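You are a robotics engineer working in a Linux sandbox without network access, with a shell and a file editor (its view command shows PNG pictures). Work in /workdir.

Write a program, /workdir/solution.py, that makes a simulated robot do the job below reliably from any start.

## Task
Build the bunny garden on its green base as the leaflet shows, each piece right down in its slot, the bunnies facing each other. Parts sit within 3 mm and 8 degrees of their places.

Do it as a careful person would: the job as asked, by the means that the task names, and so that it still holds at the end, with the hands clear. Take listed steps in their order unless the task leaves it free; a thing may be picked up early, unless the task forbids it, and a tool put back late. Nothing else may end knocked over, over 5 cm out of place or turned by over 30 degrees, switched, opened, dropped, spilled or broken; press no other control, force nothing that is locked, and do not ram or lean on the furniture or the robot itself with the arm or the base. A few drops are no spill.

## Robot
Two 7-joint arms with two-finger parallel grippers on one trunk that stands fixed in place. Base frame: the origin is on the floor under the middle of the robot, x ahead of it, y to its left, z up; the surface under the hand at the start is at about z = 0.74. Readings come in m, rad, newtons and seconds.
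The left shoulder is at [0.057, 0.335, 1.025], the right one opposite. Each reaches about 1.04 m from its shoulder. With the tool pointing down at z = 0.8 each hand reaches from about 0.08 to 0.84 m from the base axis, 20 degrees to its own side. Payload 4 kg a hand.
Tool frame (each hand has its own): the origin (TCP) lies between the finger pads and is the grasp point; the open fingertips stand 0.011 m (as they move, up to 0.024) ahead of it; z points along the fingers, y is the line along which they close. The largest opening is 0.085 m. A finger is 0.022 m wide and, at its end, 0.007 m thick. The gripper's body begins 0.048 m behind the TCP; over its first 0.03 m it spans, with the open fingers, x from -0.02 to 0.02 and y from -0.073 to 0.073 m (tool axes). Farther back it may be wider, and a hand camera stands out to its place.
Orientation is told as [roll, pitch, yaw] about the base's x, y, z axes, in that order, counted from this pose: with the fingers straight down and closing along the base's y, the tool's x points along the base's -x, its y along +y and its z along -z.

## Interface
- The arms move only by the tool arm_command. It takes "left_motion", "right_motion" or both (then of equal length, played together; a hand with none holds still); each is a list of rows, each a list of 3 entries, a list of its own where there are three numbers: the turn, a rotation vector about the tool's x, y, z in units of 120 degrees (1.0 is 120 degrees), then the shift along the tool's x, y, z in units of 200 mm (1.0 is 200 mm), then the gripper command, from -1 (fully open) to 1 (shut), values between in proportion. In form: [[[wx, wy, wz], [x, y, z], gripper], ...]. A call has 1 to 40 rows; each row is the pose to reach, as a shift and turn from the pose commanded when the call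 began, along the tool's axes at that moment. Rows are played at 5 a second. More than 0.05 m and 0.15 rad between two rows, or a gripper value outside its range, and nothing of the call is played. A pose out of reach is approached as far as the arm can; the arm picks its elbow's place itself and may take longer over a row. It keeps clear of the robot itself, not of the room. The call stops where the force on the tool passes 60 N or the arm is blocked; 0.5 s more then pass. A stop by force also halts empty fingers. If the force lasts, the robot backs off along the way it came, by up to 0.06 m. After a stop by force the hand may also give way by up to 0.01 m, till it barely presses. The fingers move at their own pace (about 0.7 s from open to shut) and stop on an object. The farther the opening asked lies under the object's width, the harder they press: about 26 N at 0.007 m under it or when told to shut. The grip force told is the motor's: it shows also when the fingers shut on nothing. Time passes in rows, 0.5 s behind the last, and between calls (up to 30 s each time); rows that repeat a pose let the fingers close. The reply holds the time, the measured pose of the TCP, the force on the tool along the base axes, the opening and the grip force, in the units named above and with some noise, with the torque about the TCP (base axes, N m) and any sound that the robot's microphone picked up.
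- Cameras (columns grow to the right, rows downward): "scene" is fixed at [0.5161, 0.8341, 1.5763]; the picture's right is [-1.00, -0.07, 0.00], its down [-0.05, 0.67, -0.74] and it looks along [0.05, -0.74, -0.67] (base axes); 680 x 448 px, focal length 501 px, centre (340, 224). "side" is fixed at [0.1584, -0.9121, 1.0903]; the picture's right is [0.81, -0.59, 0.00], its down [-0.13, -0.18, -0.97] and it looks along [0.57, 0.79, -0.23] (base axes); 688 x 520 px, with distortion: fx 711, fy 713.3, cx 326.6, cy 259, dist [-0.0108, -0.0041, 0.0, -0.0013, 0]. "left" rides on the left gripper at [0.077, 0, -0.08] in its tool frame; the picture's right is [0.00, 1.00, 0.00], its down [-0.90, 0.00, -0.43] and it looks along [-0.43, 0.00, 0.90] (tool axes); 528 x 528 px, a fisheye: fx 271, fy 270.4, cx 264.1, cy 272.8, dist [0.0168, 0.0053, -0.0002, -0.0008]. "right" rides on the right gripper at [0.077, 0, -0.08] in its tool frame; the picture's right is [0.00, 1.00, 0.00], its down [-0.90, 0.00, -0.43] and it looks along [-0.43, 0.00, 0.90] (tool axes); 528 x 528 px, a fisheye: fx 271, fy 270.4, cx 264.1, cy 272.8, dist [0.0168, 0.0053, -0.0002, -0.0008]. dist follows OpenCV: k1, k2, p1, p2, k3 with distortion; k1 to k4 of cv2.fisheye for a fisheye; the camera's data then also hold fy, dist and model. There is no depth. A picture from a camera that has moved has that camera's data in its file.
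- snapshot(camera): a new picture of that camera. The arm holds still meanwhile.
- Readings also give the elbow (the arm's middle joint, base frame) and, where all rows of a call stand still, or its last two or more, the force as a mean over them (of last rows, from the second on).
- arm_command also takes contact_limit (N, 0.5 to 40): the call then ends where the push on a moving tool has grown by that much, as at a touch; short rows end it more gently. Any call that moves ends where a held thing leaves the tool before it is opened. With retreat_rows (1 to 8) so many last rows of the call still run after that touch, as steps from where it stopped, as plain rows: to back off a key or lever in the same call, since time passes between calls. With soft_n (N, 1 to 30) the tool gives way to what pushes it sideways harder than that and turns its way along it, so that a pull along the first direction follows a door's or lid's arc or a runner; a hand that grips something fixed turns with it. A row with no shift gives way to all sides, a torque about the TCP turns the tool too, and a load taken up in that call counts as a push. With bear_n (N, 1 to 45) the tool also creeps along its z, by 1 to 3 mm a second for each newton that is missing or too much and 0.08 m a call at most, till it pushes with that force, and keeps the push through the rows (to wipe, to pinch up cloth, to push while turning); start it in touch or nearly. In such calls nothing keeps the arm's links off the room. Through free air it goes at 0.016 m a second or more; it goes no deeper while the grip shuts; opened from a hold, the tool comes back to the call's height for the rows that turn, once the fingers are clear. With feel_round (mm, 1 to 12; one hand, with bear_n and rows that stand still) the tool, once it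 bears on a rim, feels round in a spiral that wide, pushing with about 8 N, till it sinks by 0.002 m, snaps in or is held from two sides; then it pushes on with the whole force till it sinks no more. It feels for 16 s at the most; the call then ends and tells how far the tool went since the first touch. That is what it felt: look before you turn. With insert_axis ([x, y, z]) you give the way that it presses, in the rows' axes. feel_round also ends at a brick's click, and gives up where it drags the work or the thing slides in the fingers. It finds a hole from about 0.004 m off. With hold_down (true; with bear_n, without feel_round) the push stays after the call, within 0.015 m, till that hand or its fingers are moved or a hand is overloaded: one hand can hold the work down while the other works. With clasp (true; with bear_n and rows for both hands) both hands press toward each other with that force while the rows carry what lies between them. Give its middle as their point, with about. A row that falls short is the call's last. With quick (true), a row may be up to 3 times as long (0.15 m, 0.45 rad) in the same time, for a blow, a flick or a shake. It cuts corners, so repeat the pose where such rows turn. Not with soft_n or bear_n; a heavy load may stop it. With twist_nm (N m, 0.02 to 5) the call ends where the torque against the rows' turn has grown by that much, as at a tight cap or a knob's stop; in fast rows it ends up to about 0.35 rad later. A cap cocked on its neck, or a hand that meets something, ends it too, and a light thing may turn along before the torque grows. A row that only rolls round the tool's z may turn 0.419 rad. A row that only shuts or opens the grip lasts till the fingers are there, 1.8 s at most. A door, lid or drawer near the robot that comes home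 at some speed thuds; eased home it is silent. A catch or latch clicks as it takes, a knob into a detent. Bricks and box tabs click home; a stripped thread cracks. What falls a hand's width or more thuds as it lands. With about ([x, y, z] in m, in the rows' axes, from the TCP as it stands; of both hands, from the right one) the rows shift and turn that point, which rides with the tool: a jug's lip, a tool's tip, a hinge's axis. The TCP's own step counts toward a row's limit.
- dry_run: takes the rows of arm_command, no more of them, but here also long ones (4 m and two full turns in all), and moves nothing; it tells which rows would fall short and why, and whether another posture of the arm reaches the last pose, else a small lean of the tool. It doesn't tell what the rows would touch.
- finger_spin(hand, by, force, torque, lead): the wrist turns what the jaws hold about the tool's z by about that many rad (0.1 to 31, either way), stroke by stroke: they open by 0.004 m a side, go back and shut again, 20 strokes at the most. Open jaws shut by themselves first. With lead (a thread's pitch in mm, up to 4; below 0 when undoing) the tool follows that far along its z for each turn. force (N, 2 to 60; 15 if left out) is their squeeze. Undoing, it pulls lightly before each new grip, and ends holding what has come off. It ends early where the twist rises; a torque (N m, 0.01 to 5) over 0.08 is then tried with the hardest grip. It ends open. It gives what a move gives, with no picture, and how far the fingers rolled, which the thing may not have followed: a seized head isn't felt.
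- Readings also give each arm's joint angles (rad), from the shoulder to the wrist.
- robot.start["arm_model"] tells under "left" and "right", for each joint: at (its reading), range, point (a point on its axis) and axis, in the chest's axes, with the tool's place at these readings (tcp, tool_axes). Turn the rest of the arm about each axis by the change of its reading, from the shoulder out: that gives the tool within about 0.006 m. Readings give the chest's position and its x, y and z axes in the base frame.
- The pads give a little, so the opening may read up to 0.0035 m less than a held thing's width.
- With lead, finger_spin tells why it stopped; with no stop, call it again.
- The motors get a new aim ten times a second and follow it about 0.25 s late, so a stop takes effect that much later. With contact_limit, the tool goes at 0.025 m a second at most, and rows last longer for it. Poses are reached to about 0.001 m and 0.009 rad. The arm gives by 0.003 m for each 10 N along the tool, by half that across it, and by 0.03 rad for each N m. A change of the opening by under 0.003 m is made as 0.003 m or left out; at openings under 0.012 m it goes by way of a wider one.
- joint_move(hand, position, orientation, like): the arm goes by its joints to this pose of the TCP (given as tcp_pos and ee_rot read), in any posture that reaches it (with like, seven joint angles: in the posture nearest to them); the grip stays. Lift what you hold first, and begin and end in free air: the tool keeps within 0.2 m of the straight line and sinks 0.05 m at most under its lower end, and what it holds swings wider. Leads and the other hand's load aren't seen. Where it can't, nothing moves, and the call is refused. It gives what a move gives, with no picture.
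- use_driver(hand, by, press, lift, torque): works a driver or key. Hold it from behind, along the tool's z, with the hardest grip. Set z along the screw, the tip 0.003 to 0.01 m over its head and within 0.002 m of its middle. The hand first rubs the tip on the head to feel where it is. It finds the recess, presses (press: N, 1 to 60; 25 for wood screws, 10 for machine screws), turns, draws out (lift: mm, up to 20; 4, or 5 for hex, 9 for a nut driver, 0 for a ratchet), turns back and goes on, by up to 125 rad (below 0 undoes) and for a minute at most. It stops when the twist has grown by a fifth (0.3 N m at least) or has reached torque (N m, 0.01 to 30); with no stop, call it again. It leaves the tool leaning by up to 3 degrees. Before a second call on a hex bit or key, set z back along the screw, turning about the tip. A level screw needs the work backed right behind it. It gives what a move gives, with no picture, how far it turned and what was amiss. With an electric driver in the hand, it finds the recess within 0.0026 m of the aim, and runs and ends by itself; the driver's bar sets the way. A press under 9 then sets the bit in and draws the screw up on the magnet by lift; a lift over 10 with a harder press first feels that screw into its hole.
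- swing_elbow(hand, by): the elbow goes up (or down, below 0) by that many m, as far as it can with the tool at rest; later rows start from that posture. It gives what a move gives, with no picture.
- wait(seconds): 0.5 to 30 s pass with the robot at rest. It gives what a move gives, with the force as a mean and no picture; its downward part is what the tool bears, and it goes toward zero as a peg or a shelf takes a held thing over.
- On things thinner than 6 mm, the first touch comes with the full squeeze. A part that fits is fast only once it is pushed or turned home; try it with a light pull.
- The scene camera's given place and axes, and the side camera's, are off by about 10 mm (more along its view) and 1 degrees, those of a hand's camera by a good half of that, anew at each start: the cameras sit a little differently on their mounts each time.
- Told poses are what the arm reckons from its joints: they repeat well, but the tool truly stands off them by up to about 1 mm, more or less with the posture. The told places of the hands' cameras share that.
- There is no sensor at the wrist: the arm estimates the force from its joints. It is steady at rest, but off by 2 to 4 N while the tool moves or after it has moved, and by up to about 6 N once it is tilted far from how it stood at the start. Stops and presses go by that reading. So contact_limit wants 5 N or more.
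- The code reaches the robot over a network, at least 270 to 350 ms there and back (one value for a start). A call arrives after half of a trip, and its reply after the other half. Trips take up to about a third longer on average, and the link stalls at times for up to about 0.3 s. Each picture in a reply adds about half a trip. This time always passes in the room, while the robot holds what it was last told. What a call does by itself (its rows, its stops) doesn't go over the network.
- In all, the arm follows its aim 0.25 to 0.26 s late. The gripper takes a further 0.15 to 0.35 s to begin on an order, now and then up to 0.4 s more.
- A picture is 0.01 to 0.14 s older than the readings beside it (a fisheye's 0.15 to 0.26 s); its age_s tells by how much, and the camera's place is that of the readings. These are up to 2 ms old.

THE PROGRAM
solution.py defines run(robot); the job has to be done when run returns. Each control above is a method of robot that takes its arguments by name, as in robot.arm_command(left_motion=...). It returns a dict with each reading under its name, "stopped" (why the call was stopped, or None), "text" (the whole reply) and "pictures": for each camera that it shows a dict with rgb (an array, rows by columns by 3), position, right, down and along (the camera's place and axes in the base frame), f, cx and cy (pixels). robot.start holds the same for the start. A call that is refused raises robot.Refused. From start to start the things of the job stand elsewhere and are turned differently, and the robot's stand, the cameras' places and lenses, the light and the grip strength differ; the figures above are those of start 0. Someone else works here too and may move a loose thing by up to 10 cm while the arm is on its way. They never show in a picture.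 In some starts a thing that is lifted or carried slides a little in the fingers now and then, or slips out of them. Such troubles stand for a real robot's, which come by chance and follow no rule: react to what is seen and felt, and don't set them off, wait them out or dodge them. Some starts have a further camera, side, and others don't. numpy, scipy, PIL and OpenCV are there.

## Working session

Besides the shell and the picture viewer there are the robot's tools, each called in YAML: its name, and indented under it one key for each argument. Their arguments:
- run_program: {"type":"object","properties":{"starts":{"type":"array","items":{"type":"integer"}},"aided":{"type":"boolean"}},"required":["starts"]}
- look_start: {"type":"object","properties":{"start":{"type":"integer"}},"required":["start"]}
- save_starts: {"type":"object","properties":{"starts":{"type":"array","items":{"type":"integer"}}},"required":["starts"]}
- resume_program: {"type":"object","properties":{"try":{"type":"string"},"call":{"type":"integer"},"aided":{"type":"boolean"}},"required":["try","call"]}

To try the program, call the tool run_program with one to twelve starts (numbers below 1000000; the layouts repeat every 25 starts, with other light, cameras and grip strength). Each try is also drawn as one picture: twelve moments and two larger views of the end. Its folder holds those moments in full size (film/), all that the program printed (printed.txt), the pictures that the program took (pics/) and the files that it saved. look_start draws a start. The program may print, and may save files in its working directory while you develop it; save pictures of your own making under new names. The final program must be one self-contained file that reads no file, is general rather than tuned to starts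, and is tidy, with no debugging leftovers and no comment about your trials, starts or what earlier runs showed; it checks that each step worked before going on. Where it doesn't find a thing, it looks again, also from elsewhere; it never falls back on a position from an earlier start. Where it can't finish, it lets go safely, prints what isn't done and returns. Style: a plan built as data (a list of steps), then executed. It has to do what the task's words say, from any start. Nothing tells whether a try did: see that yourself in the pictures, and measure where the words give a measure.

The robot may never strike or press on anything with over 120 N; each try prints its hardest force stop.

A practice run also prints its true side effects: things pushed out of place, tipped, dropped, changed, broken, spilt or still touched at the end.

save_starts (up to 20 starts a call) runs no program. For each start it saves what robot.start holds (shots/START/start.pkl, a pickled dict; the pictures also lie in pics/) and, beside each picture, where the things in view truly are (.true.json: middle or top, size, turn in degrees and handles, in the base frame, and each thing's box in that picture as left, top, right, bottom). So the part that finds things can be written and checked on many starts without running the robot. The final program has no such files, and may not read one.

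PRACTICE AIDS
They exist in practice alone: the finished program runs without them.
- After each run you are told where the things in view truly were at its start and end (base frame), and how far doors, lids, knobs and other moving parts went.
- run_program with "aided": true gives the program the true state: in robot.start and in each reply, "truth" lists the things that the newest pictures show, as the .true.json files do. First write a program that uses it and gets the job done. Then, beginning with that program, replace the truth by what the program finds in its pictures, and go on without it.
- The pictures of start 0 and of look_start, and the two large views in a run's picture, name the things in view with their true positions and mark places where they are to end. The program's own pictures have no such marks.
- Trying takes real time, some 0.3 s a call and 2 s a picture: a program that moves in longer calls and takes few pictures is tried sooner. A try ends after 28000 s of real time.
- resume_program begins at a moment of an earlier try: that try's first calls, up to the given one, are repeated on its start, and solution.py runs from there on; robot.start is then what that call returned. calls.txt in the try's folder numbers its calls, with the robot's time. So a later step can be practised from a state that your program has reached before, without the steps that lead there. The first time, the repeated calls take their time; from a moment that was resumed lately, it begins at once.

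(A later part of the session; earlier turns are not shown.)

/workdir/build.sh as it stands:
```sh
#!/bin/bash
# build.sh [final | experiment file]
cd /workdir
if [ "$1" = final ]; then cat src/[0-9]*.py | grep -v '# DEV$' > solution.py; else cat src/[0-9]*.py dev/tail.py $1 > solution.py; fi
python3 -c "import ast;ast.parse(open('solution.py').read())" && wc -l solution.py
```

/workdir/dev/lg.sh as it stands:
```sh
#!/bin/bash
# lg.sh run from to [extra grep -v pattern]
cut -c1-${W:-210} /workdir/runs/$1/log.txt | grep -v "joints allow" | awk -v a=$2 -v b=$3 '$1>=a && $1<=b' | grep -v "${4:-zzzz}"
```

```bash
cd /workdir && cat src/4_scene.py
```

```text
# ---------------------------------------------------------------- finding things

CELL = 4 * MM
GRID = np.stack(np.meshgrid(np.arange(0.38, 1.08, CELL), np.arange(-0.72, 0.72, CELL), indexing='ij'), axis=-1)
MAIN_COLOUR = {kind: shape.solids[0].colour for kind, shape in SHAPES.items()}
LOOSE, ON_BOARD, LEVEL = belief(6, 12), belief((4, 4, 1), (0.15, 0.15, 3)), belief((3, 3, 0.5), (0.7, 0.7, 5))
GONE, FOUND, SURE = 0.2, 0.3, 0.5


def top_view(shots, height, values):
    """A value per pixel, averaged over the shots on a level plane, and the number of shots that see each cell."""
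    points = np.dstack([GRID, np.full(GRID.shape[:2], height)])
    total = count = 0
    for shot, value in zip(shots, values):
        pixels = shot.project(points)
        seen = look_up(shot.unblocked, pixels)
        total, count = total + seen * look_up(value, pixels), count + seen
    return total / (count + 0.2), count


def peaks(scores, count, spacing):
    """The cells of the highest scores that lie apart from each other."""
    rows, columns = np.nonzero((scores == ndimage.maximum_filter(scores, int(spacing / CELL))) & (scores > 0))
    order = np.argsort(-scores[rows, columns])[:count]
    return list(zip(rows[order], columns[order]))


def match_oblong(view, inner, outer, yaws, count):
    """Places and yaws at which the view is high in an inner rectangle and low in the rest of an outer one."""
    cells = np.stack(np.meshgrid(*[np.arange(-62, 63) * CELL / MM] * 2, indexing='ij'), axis=-1)
    scores = []
    for yaw in yaws:
        local = cells @ spin(Z * yaw)[:2, :2]
        within, around = (np.all(np.abs(local - box[:2]) < np.array(box[2:]) / 2, axis=-1) for box in (inner, outer))
        around &= ~within
        kernel = within / within.sum() - around / around.sum()
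        scores.append(cv2.filter2D(view, -1, kernel, borderType=cv2.BORDER_CONSTANT))
    best = np.argmax(scores, axis=0)
    return [flat_pose(*GRID[cell], TABLE_Z, yaws[best[cell]]) for cell in peaks(np.max(scores, axis=0), count, 0.15)]


def rough_places(kind, shots, count):
    """Poses at which the colours in the shots suggest a board or the leaflet."""
    values = [shot.likeness(MAIN_COLOUR[kind]) for shot in shots]
    if kind == 'leaflet':
        view, _ = top_view(shots, TABLE_Z, values)
        return match_oblong(view, (8, 0, 16, 420), (0, 0, 32, 470), np.arange(-40, 41, 2) * DEG, count)
    corners = SHAPES[kind].solids[0].corners
    size = np.ptp(corners, axis=0)[:2] / MM
    view, _ = top_view(shots, TABLE_Z + corners[:, 2].max(), values)
    return match_oblong(view, (0, 0, *size), (0, 0, *size + 24), np.arange(0, 180, 3) * DEG, count)


def fit_fixture(kind, starts, shots, others):
    """Fits of a board or of the leaflet from these starts, the best first."""
    ranked = search(kind, starts, shift_grid(10, 0, 2.5), shots, others, width=3)
    fits = [refine(Thing(kind, start), shots, others, ON_BOARD, spans=(8, 4, 2)) for _, start in ranked]
    return sorted(fits, key=lambda fit: -fit.merit)


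def both_ways(poses):
    return [start @ way for start in poses for way in (np.eye(4), HALF_TURN)]


def calibrate(shots):
    """The camera's mount, from views of the base; None if too few of them show it."""
    ways = both_ways(rough_places('base', shots, 1))
    if not ways:
        return None
    guesses = [[search('base', [way], shift_grid(21, 18, 3), [shot], [], width=2.5)[0] for shot in shots] for way in ways]
    best = np.argmax([sum(score for score, _ in row) for row in guesses])
    mount, level, starts = np.eye(4), ways[best], [start for _, start in guesses[best]]
    posture = np.linalg.inv(belief(0.35, 0.08))

    def as_pose(values):
        return pose(values[:3], spin(values[3:]))

    for attempt in range(3):
        views = []
        for shot, start in zip(shots, starts):
            shot.camera = shot.told @ mount
            fit = refine(Thing('base', start), [shot], [], belief(10, 2), spans=(6, 4, 2, 2) if attempt < 2 else (2, 2))
            if fit.support > 0.4 and fit.length > 700:
                weight = np.linalg.cholesky(np.linalg.inv(np.linalg.inv(fit.information) + posture)).T
                views.append((shot.told, inverse(shot.camera) @ fit.pose, weight))
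        if len(views) < 3:
            return None

        def misfit(values):
            seat = level @ as_pose(values[6:])
            parts = [values[:3] / (8 * MM), values[3:6] / DEG, [(seat[2, 3] - TABLE_Z) / (0.3 * MM)], seat[:2, 2] / (0.1 * DEG)]
            for told, seen, weight in views:
                placed = told @ as_pose(values[:6]) @ seen
                parts.append(weight @ np.r_[placed[:3, 3] - seat[:3, 3], spin_of(placed[:3, :3] @ seat[:3, :3].T)])
            return np.concatenate(parts)

        values = least_squares(misfit, np.zeros(12), x_scale=MM, loss='soft_l1', f_scale=2).x
        mount, level = as_pose(values[:6]), level @ as_pose(values[6:])
        starts = [level] * len(shots)
    for shot in shots:
        shot.camera = shot.told @ mount
    return mount


def resting_turns(kind):
    """Ways in which a piece may stand or lie, and for each the yaws that look different."""
    half, full = np.arange(0, 180, 15), np.arange(0, 360, 20)
    if kind in ROUND:
        ways = [(Z * 0, [0]), (Y * 90, full)]
    elif kind in BUNNIES:
        ways = [(axis, full) for axis in (Z * 0, X * 103, X * -103, X * 70, X * -70, Y * 100, Y * -95)]
    elif kind == 'roof':
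        ways = [(Z * 0, half), (X * 90, full), (Y * 132, full)]
    else:
        ways = [(Z * 0, half), (X * 90, full), (X * 70, full)]
    return [spin(Z * yaw * DEG) @ spin(axis * DEG) for axis, yaws in ways for yaw in yaws]


def support_height(points, things):
    """The height of the table or the board under each point."""
    heights = np.full(len(points), TABLE_Z)
    for thing in things:
        if thing.kind in ('base', 'rack', 'tray'):
            local = carry(inverse(thing.pose), points)
            for solid in thing.shape.solids:
                over = solid.outside(np.c_[local[:, :2], np.full(len(local), solid.middle[2])]) < -MM
                top = points[:, 2] - local[:, 2] + solid.corners[:, 2].max()
                heights[over] = np.maximum(heights, top)[over]
    return heights


def depth_in_support(kind, place, things):
    """How far a piece at this pose would be sunk into what is under it."""
    points = carry(place, SHAPES[kind].cloud)
    return (support_height(points, things) - points[:, 2]).max()


def nearest_shots(shots, point, count):
    seeing = [shot for shot in shots if look_up(shot.unblocked, shot.project(point[None]))[0] > 0.5]
    return sorted(seeing, key=lambda shot: np.linalg.norm(shot.camera[:3, 3] - point))[:count]


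def table_area(shots):
    """How far inside the table's outline each cell lies."""
    view, _ = top_view(shots, TABLE_Z, [shot.likeness('table') for shot in shots])
    patches, count = ndimage.label(ndimage.binary_opening(view > 0.6, np.ones((7, 7))))
    sizes = ndimage.sum(patches > 0, patches, range(count + 1))
    cells = np.argwhere(sizes[patches] >= 0.2 * sizes.max())[:, ::-1].astype(np.int32)
    area = cv2.fillConvexPoly(np.zeros(view.shape, np.uint8), cv2.convexHull(cells), 1)
    return ndimage.distance_transform_edt(np.pad(area, 1))[1:-1, 1:-1] * CELL


def colour_spots(kind, shots, things, area, count):
    """Points at which the shots agree on the piece's colour, and that no known thing accounts for."""
    colour = MAIN_COLOUR[kind]
    same = [t for t in things if t.kind == 'leaflet' or t.kind not in FIXTURES and MAIN_COLOUR[t.kind] in (colour, 'orange')]
    values = [shot.likeness(colour) * (1 - shot.cover(same)) for shot in shots]
    heights = TABLE_Z + np.array([6, 18, 30, 42, 54]) * MM
    blur = 1.2 if kind in ROUND + BUNNIES else 4
    views = [ndimage.gaussian_filter(top_view(shots, height, values)[0], blur) for height in heights]
    scores = np.max(views, axis=0)
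    scores = (scores - 0.7 * ndimage.uniform_filter(scores, int(20 + 10 * blur))) * (area > 0)
    return [np.r_[GRID[cell], heights[np.argmax(views, axis=0)[cell]]] for cell in peaks(scores, count, 0.04) if scores[cell] > 0.1]


def best_fit(kind, starts, shots, others):
    """The best fit of a piece from these starts; one that rests level on its support is preferred."""
    rated = []
    for start in starts:
        fit = refine(Thing(kind, start), shots, others, LOOSE, spans=(5, 3, 2))
        sunk = depth_in_support(kind, fit.pose, others) - (HOLE_DEPTH if kind in ('carrot', *FLAT) else 0)
        rated.append((fit.merit * (1 - 0.5 * ramp(sunk, 1.5 * MM, 5 * MM)), fit))
        up = np.sign(fit.pose[2, 1]) * fit.pose[:3, 1] if kind in FLAT else fit.pose[:3, 2]
        if up[2] > np.cos((8 if kind in FLAT else 12) * DEG) and kind != 'roof':
            level = turned(fit.pose, turn_between(up, Z), Thing(kind, fit.pose).middle if kind in FLAT else fit.pose[:3, 3])
            rise = depth_in_support(kind, level, others)
            rise -= HOLE_DEPTH * (kind == 'carrot' and rise > HOLE_DEPTH / 2)
            fit = refine(Thing(kind, shifted(level, rise * Z)), shots, others, LEVEL, spans=(4, 3, 2))
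            rated.append((fit.merit * 1.1, fit))
    return max(rated, key=lambda entry: entry[0])[1]


def fit_piece(kind, spot, shots, things):
    """The best fit of a piece whose colour was seen at a spot."""
    shots, shape = nearest_shots(shots, spot, 4), SHAPES[kind]
    others = [thing for thing in things if np.linalg.norm(thing.middle - spot) < thing.shape.radius + 0.1]
    heart = shape.cloud[shape.solids[0].outside(shape.cloud) < MM].mean(0) if kind in ROUND + BUNNIES else shape.middle
    starts = [pose(spot - rotation @ heart, rotation) for rotation in resting_turns(kind)]
    starts = [shifted(start, depth_in_support(kind, start, others) * Z) for start in starts]
    shifts = shift_grid(9 if kind in ROUND + BUNNIES else 21, 6, 3) - (0, 0, 3 * MM)
    return best_fit(kind, [start for _, start in search(kind, starts, shifts, shots[:3], others)[:6]], shots, others)


def find_pieces(kind, count, shots, things, area, slots):
    """Up to so many pieces of a kind that are not among the known things, loose or caught in one of the slots."""
    fits, found = [], []
    searches = [partial(fit_piece, kind, spot) for spot in colour_spots(kind, shots, things, area, count + 3)]
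    for look_for in searches + [partial(fit_caught, Thing(kind, slot), 45) for slot in slots]:
        if sum(fit.support > SURE and fit.length > 100 for fit in fits) < count or kind in FLAT:
            fits.append(look_for(shots, things))
    for fit in sorted(fits, key=lambda fit: -fit.merit):
        piece = Thing(kind, fit.pose)
        if fit.support > FOUND and fit.length > 100 and not any(overlap(piece, other) for other in things + found):
            found.append(piece)
    return found[:count]


def overlap(piece, other):
    """Whether a piece would take up much the same room as another thing."""
    if other.kind in FIXTURES or np.linalg.norm(piece.middle - other.middle) > piece.shape.radius + other.shape.radius:
        return False
    points = carry(inverse(other.pose) @ piece.pose, piece.shape.cloud)
    return np.mean(np.min([solid.outside(points) for solid in other.shape.solids], axis=0) < MM) > 0.25


def fit_in_slot(piece, shots, others):
    """Fits a piece whose foot is in a slot, where it may lean or stand too high."""
    turn = (2, 3, 2) if piece.kind == 'roof' else (4, 2, 1.5) if piece.kind in FLAT else (3, 3, 3)
    prior = belief((0.8, 0.8, 1.5), turn, piece.pose[:3, :3], piece.pose[:3, 3] - piece.middle)
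    return refine(piece, shots, others, prior, spans=(5, 3, 2))


def fit_caught(piece, along, shots, things):
    """Fits a piece that is caught askew or too high in a slot, and up to so many millimetres along it."""
    shots, (x, y, z) = nearest_shots(shots, piece.middle, 4), piece.pose[:3, :3].T
    others = [thing for thing in things if np.linalg.norm(thing.middle - piece.middle) < thing.shape.radius + 0.1]
    leans, pitches = ((-10, 0, 10), range(-15, 16, 5)) if piece.kind in FLAT else ((-12, -6, 0, 6, 12),) * 2
    starts = [turned(piece.pose, (lean * x + pitch * y) * DEG, piece.pose[:3, 3] + 5 * MM * z) for lean, pitch in product(leans, pitches)]
    shifts = np.array([a * x + b * z for a, b in product(range(-along, along + 1, 3), range(2, 11, 2))]) * MM
    fits = [refine(Thing(piece.kind, start), shots, others, belief(2, 4), spans=(4, 3, 2))
            for _, start in search(piece.kind, starts, shifts, shots[:3], others)[:2]]
    return max(fits, key=lambda fit: fit.merit)


def fit_placed(piece, shots, others):
    """Fits a piece that should be right down in its slot, but may not be."""
    firm = fit_in_slot(piece, shots, others)
    caught = fit_caught(piece, 3, shots, others) if firm.support < 0.7 and firm.length > 100 else firm
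    return caught if caught.merit > firm.merit + 0.08 else firm


def fit_in_hand(load, shots, things):
    """Fits a piece that the first shot's hand holds; it can only have slid along the pads and turned between them."""
    tool, others = shots[0].tool, things + [shots[0].hand]
    held, tcp, (x, y, z) = Thing(load.kind, tool @ load.pose), tool[:3, 3], tool[:3, :3].T
    stiff, frame = 1.5 if load.kind in ROUND else 0.7, (tool[:3, :3], tcp - held.middle)
    firm = refine(held, shots, others, belief((1, 0.5, 1), (stiff, 1.5, stiff), *frame), spans=(4, 3, 2))
    if firm.support > 0.7 or firm.length < 100:
        return firm
    shifts = np.array([a * x + b * z for a, b in product(np.arange(-12, 12.1, 1.5) * MM, repeat=2)])
    starts = [turned(held.pose, y * angle * DEG, tcp) for angle in range(-40, 41, 4)]
    fits = [refine(Thing(load.kind, start), shots, others, belief((2.5, 0.5, 2.5), (stiff, 4, stiff), *frame), spans=(4, 3, 2))
            for _, start in search(load.kind, starts, shifts, shots, others)[:3]]

    def rating(fit):
        distance, angle = apart(inverse(fit.pose) @ tool, inverse(held.pose) @ tool)
        return fit.merit - 0.1 / len(shots) * (fit is not firm) - 0.005 * distance / MM - 0.003 * angle / DEG

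    return max([firm] + [fit for fit in fits if fit.support > FOUND], key=rating)


COUNTS = {kind: 4 if kind in ('fence', 'carrot') else 1 for kind in SHAPES}


class Scene:
    """What is known of the things on the table; seats are the kinds and poses of the places on the base."""

    def __init__(self, seats):
        self.seats, self.things, self.area, self.held = seats, [], None, None

    def all(self, *kinds):
        return [thing for thing in self.things if thing.kind in kinds]

    def one(self, kind):
        return next(iter(self.all(kind)), None)

    @property
    def pieces(self):
        return [thing for thing in self.things if thing.kind not in FIXTURES]

    def lacking(self, kind):
        return COUNTS[kind] - len(self.all(kind)) - (kind == self.held)

    def slots(self):
        boards = [(board, RACK_SLOTS if board.kind == 'rack' else self.seats) for board in self.all('rack', 'base')]
        return [(kind, board.pose @ slot) for board, slots in boards for kind, slot in slots]

    def slot_under(self, piece, within=4 * MM):
        """The slot in which a piece stands, turned the way the piece is."""
        for kind, slot in sorted(self.slots(), key=lambda entry: entry[0] != piece.kind):
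            if (kind == piece.kind or kind in FLAT and piece.kind in FLAT) and apart(slot, piece.pose)[0] < within:
                return slot @ flat_pose(0, 0, 0, np.pi * round(yaw_of(inverse(slot) @ piece.pose) / np.pi))
        return None

    def move_board(self, board, place):
        """Moves a board together with what is on it."""
        for piece in self.pieces:
            if support_height(piece.pose[None, :3, 3], [board])[0] > TABLE_Z:
                piece.pose = place @ inverse(board.pose) @ piece.pose
        board.pose = place

    def align(self, board, shots, hiders):
        """Refits a board, and sets each shot right by it; tells whether the shots show it."""
        others, level = self.things + hiders, flat_pose(*board.pose[:2, 3], TABLE_Z, yaw_of(board.pose))
        fit = refine(board, shots, others, belief((3, 3, 0.3), (0.1, 0.1, 1.5)), spans=(7, 4), anchor=level)
        log('   board', round(fit.support, 2), int(fit.length), np.round((fit.pose - board.pose)[:3, 3] / MM, 1))  # DEV
        if fit.support < GONE:
            return False
        self.move_board(board, fit.pose)
        for shot in shots:
            fit = refine(board, [shot], others, belief(0.8, 0.15, pivot=shot.camera[:3, 3] - board.middle), spans=(4, 2))
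            log('     shot', round(fit.support, 2), int(fit.length), np.round((fit.pose - board.pose)[:3, 3] / MM, 1))  # DEV
            shot.move(board.pose @ inverse(fit.pose))
        return True

    def doubted(self, shot, hiders):
        """The things that a shot should show clearly, but doesn't."""
        near = [thing for thing in self.things
                if 0.12 < np.linalg.norm(thing.middle - shot.camera[:3, 3]) < 0.32 and thing.kind != 'leaflet']
        fits = [refine(thing, [shot], self.things + hiders, belief(1.2, 0.5 if thing.kind in FIXTURES else 3), spans=(4, 2))
                for thing in near]
        log('   doubt', [(t.kind, round(f.support, 2), int(f.length)) for t, f in zip(near, fits) if f.support < 0.3 and f.length > 60])  # DEV
        return [thing for thing, fit in zip(near, fits) if fit.support < GONE and fit.length > 3500 * thing.shape.radius]

    def update(self, shots):
        """Refits what the shots show, forgets what is gone, and looks for all that is lacking."""
        if self.area is None:
            self.area = table_area(shots)
        for board in self.all('base', 'rack', 'tray'):
            fit = fit_fixture(board.kind, [board.pose], shots, [thing for thing in self.things if thing is not board])[0]
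            if fit.length > 1500 and fit.support < FOUND:
                self.things.remove(board)
            elif fit.length > 1500 and np.any(np.array(apart(fit.pose, board.pose)) > (1.5 * MM, DEG)):
                self.move_board(board, fit.pose)
        self.find_fixtures(shots)
        for piece in self.pieces:
            self.refit(piece, nearest_shots(shots, piece.middle, 4))
        self.fill_slots(shots)
        for kind in sorted(MAIN_COLOUR, key=lambda kind: -SHAPES[kind].radius):
            if kind not in FIXTURES and self.lacking(kind) > 0:
                slots = [slot for owner, slot in self.slots() if kind in FLAT and owner in (kind, 'fence')
                         and all(apart(slot, piece.pose)[0] > 4 * MM for piece in self.pieces)]
                self.things += find_pieces(kind, self.lacking(kind), shots, self.things, self.area, slots)

    def refit(self, piece, shots):
        others, slot = [thing for thing in self.things if thing is not piece], self.slot_under(piece)
        if len(shots) < 2 or all(np.linalg.norm(shot.camera[:3, 3] - piece.middle) > 0.36 for shot in shots):
            return
        fit = best_fit(piece.kind, [piece.pose], shots, others)
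        if slot is not None:
            slotted = fit_placed(Thing(piece.kind, slot), shots, others)
            fit = slotted if slotted.support > 0.8 * fit.support else fit
        log('   refit', piece.kind, round(fit.support, 2), int(fit.length), np.round((fit.pose - piece.pose)[:3, 3] / MM, 1))  # DEV
        if fit.length > 5000 * piece.shape.radius:
            piece.pose = fit.pose
            if fit.support < FOUND:
                self.things.remove(piece)

    def find_fixtures(self, shots):
        for kind in ('base', 'leaflet', 'rack', 'tray'):
            if self.lacking(kind):
                starts = [start for start in rough_places(kind, shots, 3)
                          if all(apart(start, thing.pose)[0] > 0.12 for thing in self.all(*FIXTURES))]
                fits = fit_fixture(kind, both_ways(starts) if kind in ('base', 'rack') else starts, shots, self.things)
                found = [Thing(kind, fit.pose) for fit in fits if fit.support > FOUND and fit.length > 1000]
                if kind == 'rack' and any(self.lacking(flat) for flat in FLAT):
                    found.sort(key=lambda rack: -self.filling(rack, shots))
                self.things += found[:1]

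    def filling(self, rack, shots):
        pieces = [Thing(kind, rack.pose @ slot) for kind, slot in RACK_SLOTS]
        return sum(refine(piece, nearest_shots(shots, piece.middle, 3), [rack, *pieces], belief(1, 2), spans=(3,)).support
                   for piece in pieces)

    def fill_slots(self, shots):
        guesses = [Thing(kind, slot) for kind, slot in self.slots() if self.lacking(kind)]
        guesses = [guess for guess in guesses if all(np.linalg.norm(guess.middle - piece.middle) > 12 * MM
                                                     for piece in self.all(guess.kind))]
        for hiding in (guesses, []):
            for guess in guesses:
                if self.lacking(guess.kind) and guess not in self.things:
                    fit = fit_in_slot(guess, nearest_shots(shots, guess.middle, 4), self.things + hiding)
                    if fit.support > FOUND and fit.length > 5000 * guess.shape.radius:
                        guess.pose = fit.pose
                        self.things.append(guess)
```

```bash
cd /workdir && for r in 017_start6 017_start7; do echo == $r; grep "DROPPED\|GIVEUP\|MISHAP\|HANDOVER\|PRESS\|loose" runs/$r/log.txt | grep -v "was dropped" | cut -c1-120 | uniq -f2 -c | cut -c6-; done
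```

```text
== 017_start6
 1   41   120 DROPPED door [0.619 0.124] from 100 gap 0.0
 1   88   228 DROPPED window [0.675 0.016] from 142 gap 0.0
 1  105   268 HANDOVER [ 0.495 -0.246  0.921] [-5.  0. 67.] [-0.05  0.81 -0.58] [-0.04 -0.58 -0.81] [ 1.2 -1.8] [ 0.9 -0.6]
 1  146   348 DROPPED roof [ 0.731 -0.381] from 141 gap 0.0
 1  244   499 MISHAP roof the roof does not go into its slot
 6  277   586 MISHAP roof the door does not stand as it should
 1  459  1077 GIVEUP roof
 1  475  1120 DROPPED green tree [ 0.575 -0.09 ] from 68 gap 0.0
 1  488  1152 MISHAP door wall the door is not where it was
 1  497  1167 MISHAP door wall no way was found to take the door
 1  509  1204 MISHAP door wall the door is not where it was
 1  595  1369 DROPPED egg [ 0.623 -0.343] from 141 gap 0.0
 1  653  1500    loose | vs truth [-0.2  0.7  0.1] y-0 t0/0
 1  658  1514    PRESS [0.  0.5 0.6] 180 40.0
 3  679  1572 MISHAP beige bunny a hand met something on its way down
 1  764  1818 MISHAP beige bunny the beige bunny slipped out of the fingers
 4  773  1834 MISHAP beige bunny no way was found to take the beige bunny
 1  805  1930 GIVEUP beige bunny
 1  817  1962 MISHAP back left fence an arm could not go its way
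 1  820  1967 DROPPED fence [ 0.636 -0.138] from 141 gap 0.0
 2 1084  2534 MISHAP back right fence the beige bunny is not where it was
 1 1272  2988 MISHAP looking the fence slipped out of the fingers
 1 1451  3358 MISHAP back right fence the fence does not go into its slot
 1 1467  3398 MISHAP back right fence no way was found to take the fence
 4 1475  3428 MISHAP back right fence no fence was found
 1 1475  3428 GIVEUP back right fence
 8 1476  3452 MISHAP left fence no fence was found
 1 1505  3504 GIVEUP left fence
== 017_start7
 1   40   113 DROPPED door [0.589 0.252] from 42 gap 0.0
 1   86   203 DROPPED window [0.623 0.206] from 140 gap 0.0
 7  124   274 MISHAP window wall no way was found to take the window
 1  180   377 GIVEUP window wall
 1  192   405 DROPPED roof [ 0.676 -0.294] from 140 gap 0.0
 7  215   456 MISHAP roof the window does not stand as it should
 1  417  1001 GIVEUP roof
 1  433  1041 DROPPED green tree [0.69  0.045] from 118 gap 0.0
 1  462  1098 DROPPED pink tree [0.693 0.071] from 78 gap 0.0
 7  562  1318 MISHAP pink tree no pink tree was found
 1  707  1622 GIVEUP pink tree
 1  719  1651 DROPPED egg [ 0.529 -0.314] from 140 gap 0.0
 1  799  1839 DROPPED black bunny [ 0.581 -0.008] from 44 gap 14.7
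 1  834  1916    loose | vs truth [-0.1  0.4  0.3] y0 t0/0
 1  839  1931    PRESS [ 0.3 -0.1 -0.1] 173 40.0
 1  849  1954 MISHAP back left fence the pink tree is not where it was
 1  924  2116 DROPPED fence [0.514 0.039] from 77 gap 0.0
 1 1035  2363 DROPPED carrot [ 0.602 -0.042] from 24 gap 12.3
```

```bash
cd /workdir && W=170 dev/lg.sh 017_start6 146 300 "shot\|refit\|board\|doubt \[\]\|settle" | head -70
```

```text
 146   348 DROPPED roof [ 0.731 -0.381] from 141 gap 0.0
 146   348 MISHAP roof the roof was dropped
 154   361 scene lacks {} seated XX..............
 154   361 PICK roof right cost 0.1 w12 tip [0. 3. 4.] lean 15 | pick 0.0 at [ 0.76  -0.386  0.782] tilt 11 open 24 back q [ 1.2 -0. ] r 0.687 | drop 0.0 q [ 1.1 -1.1] r 
 158   373    seen 0.81 502 [-0.5 -0.1  0.5] [ 0.2 -0.3 -0.1] | vs truth [-0.6 -0.5  0.5] y-0 t10/10
 161   379    grip 12.0 [ 0.4 -0.3 -0.2]
 163   383 DROP roof 0.0 at [ 0.695 -0.106  0.83 ] tilt 0 open 21 back
 165   386    held 0.81 437 [-0.5  0.  -1.6] [-0.1 -0.1  0.1] | vs truth [-0.  -0.8  0.8] y0 t1/1
 165   386    view (array([-0.16,  0.04,  0.08]), array([0.8, 0.1]), 45)
 169   398    held 0.64 764 [ 0.2  0.1 -0.1] [-0.1 -0.1  0.1] | vs truth [-0.3 -0.6 -0.1] y-0 t0/0
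 169   398    at [ 1.5 -0.8 21.9] [-0.1 -0.2 -0.1] h 21.9..21.9 rise 0.0
 169   398    guide door 0.22 77 [-0.2  0.4 -0.4] 1.4
 169   398    guide window 0.77 51 [-0.   0.4  0.3] 1.0
 171   404    ~ touch [0.4, -1.8, 1.9]
 173   404    held 0.62 744 [0.3 0.3 0.4] [-1.2 -0.4 -0.2] | vs truth [ 0.2 -1.1  0. ] y-0 t1/2
 173   404    at [ 0.7 -0.2  7. ] [-0.3 -1.3 -0. ] h 6.9..7.1 rise 0.0
 173   404    guide door 0.22 41 [-0.1  0.5 -0.2] 1.9
 173   404    guide window 0.78 28 [-0.   0.2  0.4] 0.6
 177   412    ~ touch [-1.0, -0.5, 0.7]
 179   412    held 0.65 744 [ 0.1  0.2 -0.6] [-0.8  0.3 -0.1] | vs truth [ 0.6 -1.1  1.2] y0 t1/2
 179   412    at [0.  1.7 9.1] [0.5 0.1 0.2] h 9.0..9.3 rise 0.0
 179   412    guide door 0.14 45 [-0.1  0.5 -0.2] 1.5
 179   412    guide window 0.83 28 [-0.   0.2  0.4] 0.8
 183   419    ~ touch [-0.7, 0.0, 1.2]
 185   419    held 0.64 753 [ 0.2  0.1 -0.1] [-0.4 -0.2 -0.1] | vs truth [ 0.6 -0.9  1.1] y-0 t0/2
 185   419    at [0.3 0.9 9. ] [ 0.2 -0.  -0.1] h 9.0..9.1 rise 0.0
 185   419    guide door 0.25 45 [-0.1  0.5 -0.2] 1.9
 185   419    guide window 0.8 28 [-0.   0.2  0.4] 0.7
 188   426    ~ touch [-1.6, -0.9, 2.5]
 190   426    held 0.65 757 [-0.   0.2 -0. ] [-0.4 -0.1 -0.1] | vs truth [ 0.8 -0.9  1.2] y-0 t1/2
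 190   426    at [-0.7  1.7  9.2] [ 0.4 -0.3 -0.1] h 9.0..9.3 rise 0.0
 190   426    guide door 0.24 45 [-0.2  0.6 -0.2] 3.3
 190   426    guide window 0.79 28 [-0.   0.2  0.4] 0.6
 193   432    ~ touch [0.1, -1.4, 2.4]
 195   432    held 0.65 760 [-0.   0.2 -0.1] [-0.4  0.1 -0.1] | vs truth [ 1.  -0.4  1.4] y0 t0/1
 195   432    at [-0.8  3.4  9.4] [ 0.  -0.2  0.4] h 9.4..9.4 rise 0.0
 195   432    guide door 0.22 45 [-0.2  0.6 -0.2] 2.8
 195   432    guide window 0.82 28 [-0.   0.2  0.4] 0.7
 198   438    ~ touch [-1.1, -2.0, 1.9]
 200   438    held 0.65 756 [0.2 0.1 0. ] [-0.3 -0.1 -0.1] | vs truth [ 0.3 -0.4  1.3] y-0 t0/1
 200   438    at [-0.2  1.2  9.2] [-0.1 -0.  -0.1] h 9.2..9.2 rise 0.0
 200   438    guide door 0.15 45 [-0.1  0.4 -0.2] 1.2
 200   438    guide window 0.82 28 [-0.   0.2  0.4] 0.7
 204   446    ~ touch [-0.5, -1.2, 1.4]
 206   446    held 0.64 755 [-0.   0.1  0.1] [-0.2 -0.1 -0.1] | vs truth [ 0.2 -0.4  1.1] y-0 t0/2
 206   446    at [1.7 1.4 9.2] [ 0.3 -0.1 -0. ] h 9.1..9.3 rise 0.0
 206   446    guide door 0.19 45 [-0.1  0.5 -0.2] 2.2
 206   446    guide window 0.78 30 [-0.   0.2  0.4] 0.6
 210   454    ~ touch [-0.7, -0.9, 2.6]
 212   454    held 0.63 757 [-0.   0.1  0. ] [-0.2  0.  -0.1] | vs truth [ 0.3 -0.4  1. ] y-0 t0/2
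 212   454    at [-1.2  1.2  9. ] [ 0.3 -0.3 -0.2] h 8.9..9.1 rise 0.0
 212   454    guide door 0.19 41 [-0.1  0.5 -0.2] 1.2
 212   454    guide window 0.76 28 [-0.   0.2  0.4] 0.7
 217   463    ~ touch [-0.3, -0.4, 0.2]
 219   463    held 0.66 761 [-0.1  0.1 -0.1] [-0.1  0.2 -0.1] | vs truth [ 0.5 -1.2  1. ] y-0 t0/2
 219   463    at [-0.2  2.5  9.1] [ 0.4 -0.1 -0.1] h 8.9..9.2 rise 0.0
 219   463    guide door 0.2 45 [-0.1  0.4 -0.2] 0.9
 219   463    guide window 0.82 28 [-0.   0.2  0.4] 0.7
 222   470    ~ touch [-0.2, -0.9, 1.3]
 224   470    held 0.63 745 [0.  0.1 0.2] [-0.1  0.1  0. ] | vs truth [ 0.3 -0.3  1.3] y-0 t1/2
 224   470    at [ 0.1 -1.8  7.4] [ 0.4 -0.5 -0.2] h 7.3..7.6 rise 0.0
 224   470    guide door 0.23 49 [-0.2  0.6 -0.2] 3.1
 224   470    guide window 0.74 28 [-0.   0.2  0.4] 0.9
 227   476    ~ touch [-1.0, 0.0, 2.8]
 229   476    held 0.66 758 [-0.1  0.1 -0.2] [-0.1  0.1 -0. ] | vs truth [ 0.6 -0.9  1.2] y0 t0/1
 229   476    at [0.8 2.9 9.2] [0.3 0.  0.2] h 9.1..9.3 rise 0.0
 229   476    guide door 0.17 45 [-0.1  0.4 -0.2] 1.0
 229   476    guide window 0.76 30 [-0.   0.2  0.4] 0.7
 232   483    ~ touch [0.6, -1.5, 1.5]
 234   483    held 0.65 756 [0.1 0.2 0.1] [-0.5  0.  -0. ] | vs truth [ 0.7 -0.6  0.9] y-0 t1/2
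```

```bash
cd /workdir && cat dev/m.py dev/ed.py; W=170 dev/lg.sh 017_start6 41 146 "shot\|board\|doubt \[\]\|settle\|view\| at \|held" | grep -v "refit [^d]" | head -40; W=170 dev/lg.sh 017_start6 240 290 "shot\|board\|doubt \[\]\|settle\|view\| at \|held" | grep -v "refit [^d]"
```

```text
exec(open('/workdir/dev/env.py').read())
from PIL import Image
def metas(run):
    out={}
    with open(f'/workdir/runs/{run}/meta.pkl','rb') as f:
        while True:
            try: m=pickle.load(f)
            except Exception: break
            m['run']=run; out[m['call']]=m
    fs=sorted((f for f in glob.glob(f'/workdir/runs/{run}/pics/*.png') if not os.path.basename(f).startswith('000')),key=lambda f:int(os.path.basename(f).split('_')[0]))
    for m,f in zip(out.values(),fs[len(fs)-len(out):] if len(fs)>len(out) else fs): m['file']=f
    return out
def shot_of(m):
    p=dict(m['lens']); f=m['file']
    p['rgb']=np.array(Image.open(f).convert('RGB')); s=Shot(p,m['tool'],m['gap'],m['mount']); s.side=m['side']; return s
def things_of(m): return [Thing(k,p) for k,p in m['things']]
def held_of(m): return m['load'] and Thing(m['load'][0],m['tool']@m['load'][1])
def sub(f, a, b, n=1):
    f='/workdir/src/'+[x for x in __import__('os').listdir('/workdir/src') if x.startswith(str(f))][0] if isinstance(f,int) else f
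    s=open(f).read(); assert s.count(a)>=1, (f,a[:70]); open(f,'w').write(s.replace(a,b,n))
def between(f, a, b, new):
    f='/workdir/src/'+[x for x in __import__('os').listdir('/workdir/src') if x.startswith(str(f))][0] if isinstance(f,int) else f
    s=open(f).read(); i=s.index(a); j=s.index(b,i) if b else len(s); open(f,'w').write(s[:i]+new+s[j:])
  41   120 DROPPED door [0.619 0.124] from 100 gap 0.0
  41   120 MISHAP door wall the door was dropped
  50   138 scene lacks {} seated ................
  54   152    seen 0.59 247 [-0.4  0.2  0. ] [-0.2  0.6 -0.2] | vs truth [ 0.2 -8.1  7.8] y-3 t1/90
  57   158    grip 6.0 [ 0.8 -0.  -0.2]
  74   187    placed 0.53 356 [ 0.  -0.  -0.7] 0.5 | vs truth [ 7.8 -1.   7.3] y-1 t0/90
  80   209    seen 0.74 292 [-0.7  0.3  0. ] [-0.1 -0.3 -0. ] | vs truth [-0.3  0.3 -0.4] y-0 t0/0
  83   215    grip 6.0 [-0.3  0.2 -0.2]
  87   226    ~ right ['heard: thud']
  88   228 DROPPED window [0.675 0.016] from 142 gap 0.0
  88   228 MISHAP window wall the window was dropped
  96   242    refit door 0.49 386 [-0.1  0.4  0.4]
  96   242 scene lacks {} seated X...............
 100   258    seen 0.59 430 [-0.8 -0.3 -0.1] [-0.3 -1.7 -0.2] | vs truth [-0.6 -0.1 -0.3] y-0 t88/90
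 103   264    grip 64.0 [-0.1  1.3  0.5]
 105   268 HANDOVER [ 0.495 -0.246  0.921] [-5.  0. 67.] [-0.05  0.81 -0.58] [-0.04 -0.58 -0.81] [ 1.2 -1.8] [ 0.9 -0.6]
 111   281    seen 0.83 244 [0.8 0.6 0.4] [0.2 0.3 0.2] | vs truth [0.8 0.7 1.2] y8 t43/43
 114   288    grip 6.0 [ 0.2 -0.4 -0.1]
 132   318    placed 0.83 295 [0.2 0.1 1.1] 0.5 | vs truth [0.5 0.1 0.8] y-1 t0/0
 138   334    seen 0.73 581 [-0.4 -0.2  0.4] [ 0.1 -0.5  0.4] | vs truth [-0.4  0.   0.8] y-0 t6/6
 141   340    grip 12.0 [-0.2  0.  -0.7]
 145   347    ~ right ['heard: thud']
 146   348 DROPPED roof [ 0.731 -0.381] from 141 gap 0.0
 146   348 MISHAP roof the roof was dropped
 240   491    guide door 0.19 41 [-0.1  0.5 -0.2] 2.4
 240   491    guide window 0.78 28 [-0.   0.2  0.4] 0.6
 244   499    ~ touch [-1.3, -1.7, 1.2]
 244   499 MISHAP roof the roof does not go into its slot
 261   544 scene lacks {} seated XX..............
 266   562    seen 0.72 624 [-0.1  0.3  0.5] [-0.2  0.1  0.1] | vs truth [ 0.8 -0.4  0.4] y-0 t1/0
 269   568    grip 12.0 [-0.8  0.3 -0.4]
 273   574    doubt [('door', (0.27), 149)]
 277   586    guide door 0.13 176 [-0.1  0.4 -0.4] 0.3
 277   586 MISHAP roof the door does not stand as it should
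```

```bash
cd /workdir && ./build.sh && df -h /workdir | tail -1 && du -sh runs
```

```text
2387 solution.py
/dev/vda        252G  3.8G   78G   5% /
2.2G	runs
```

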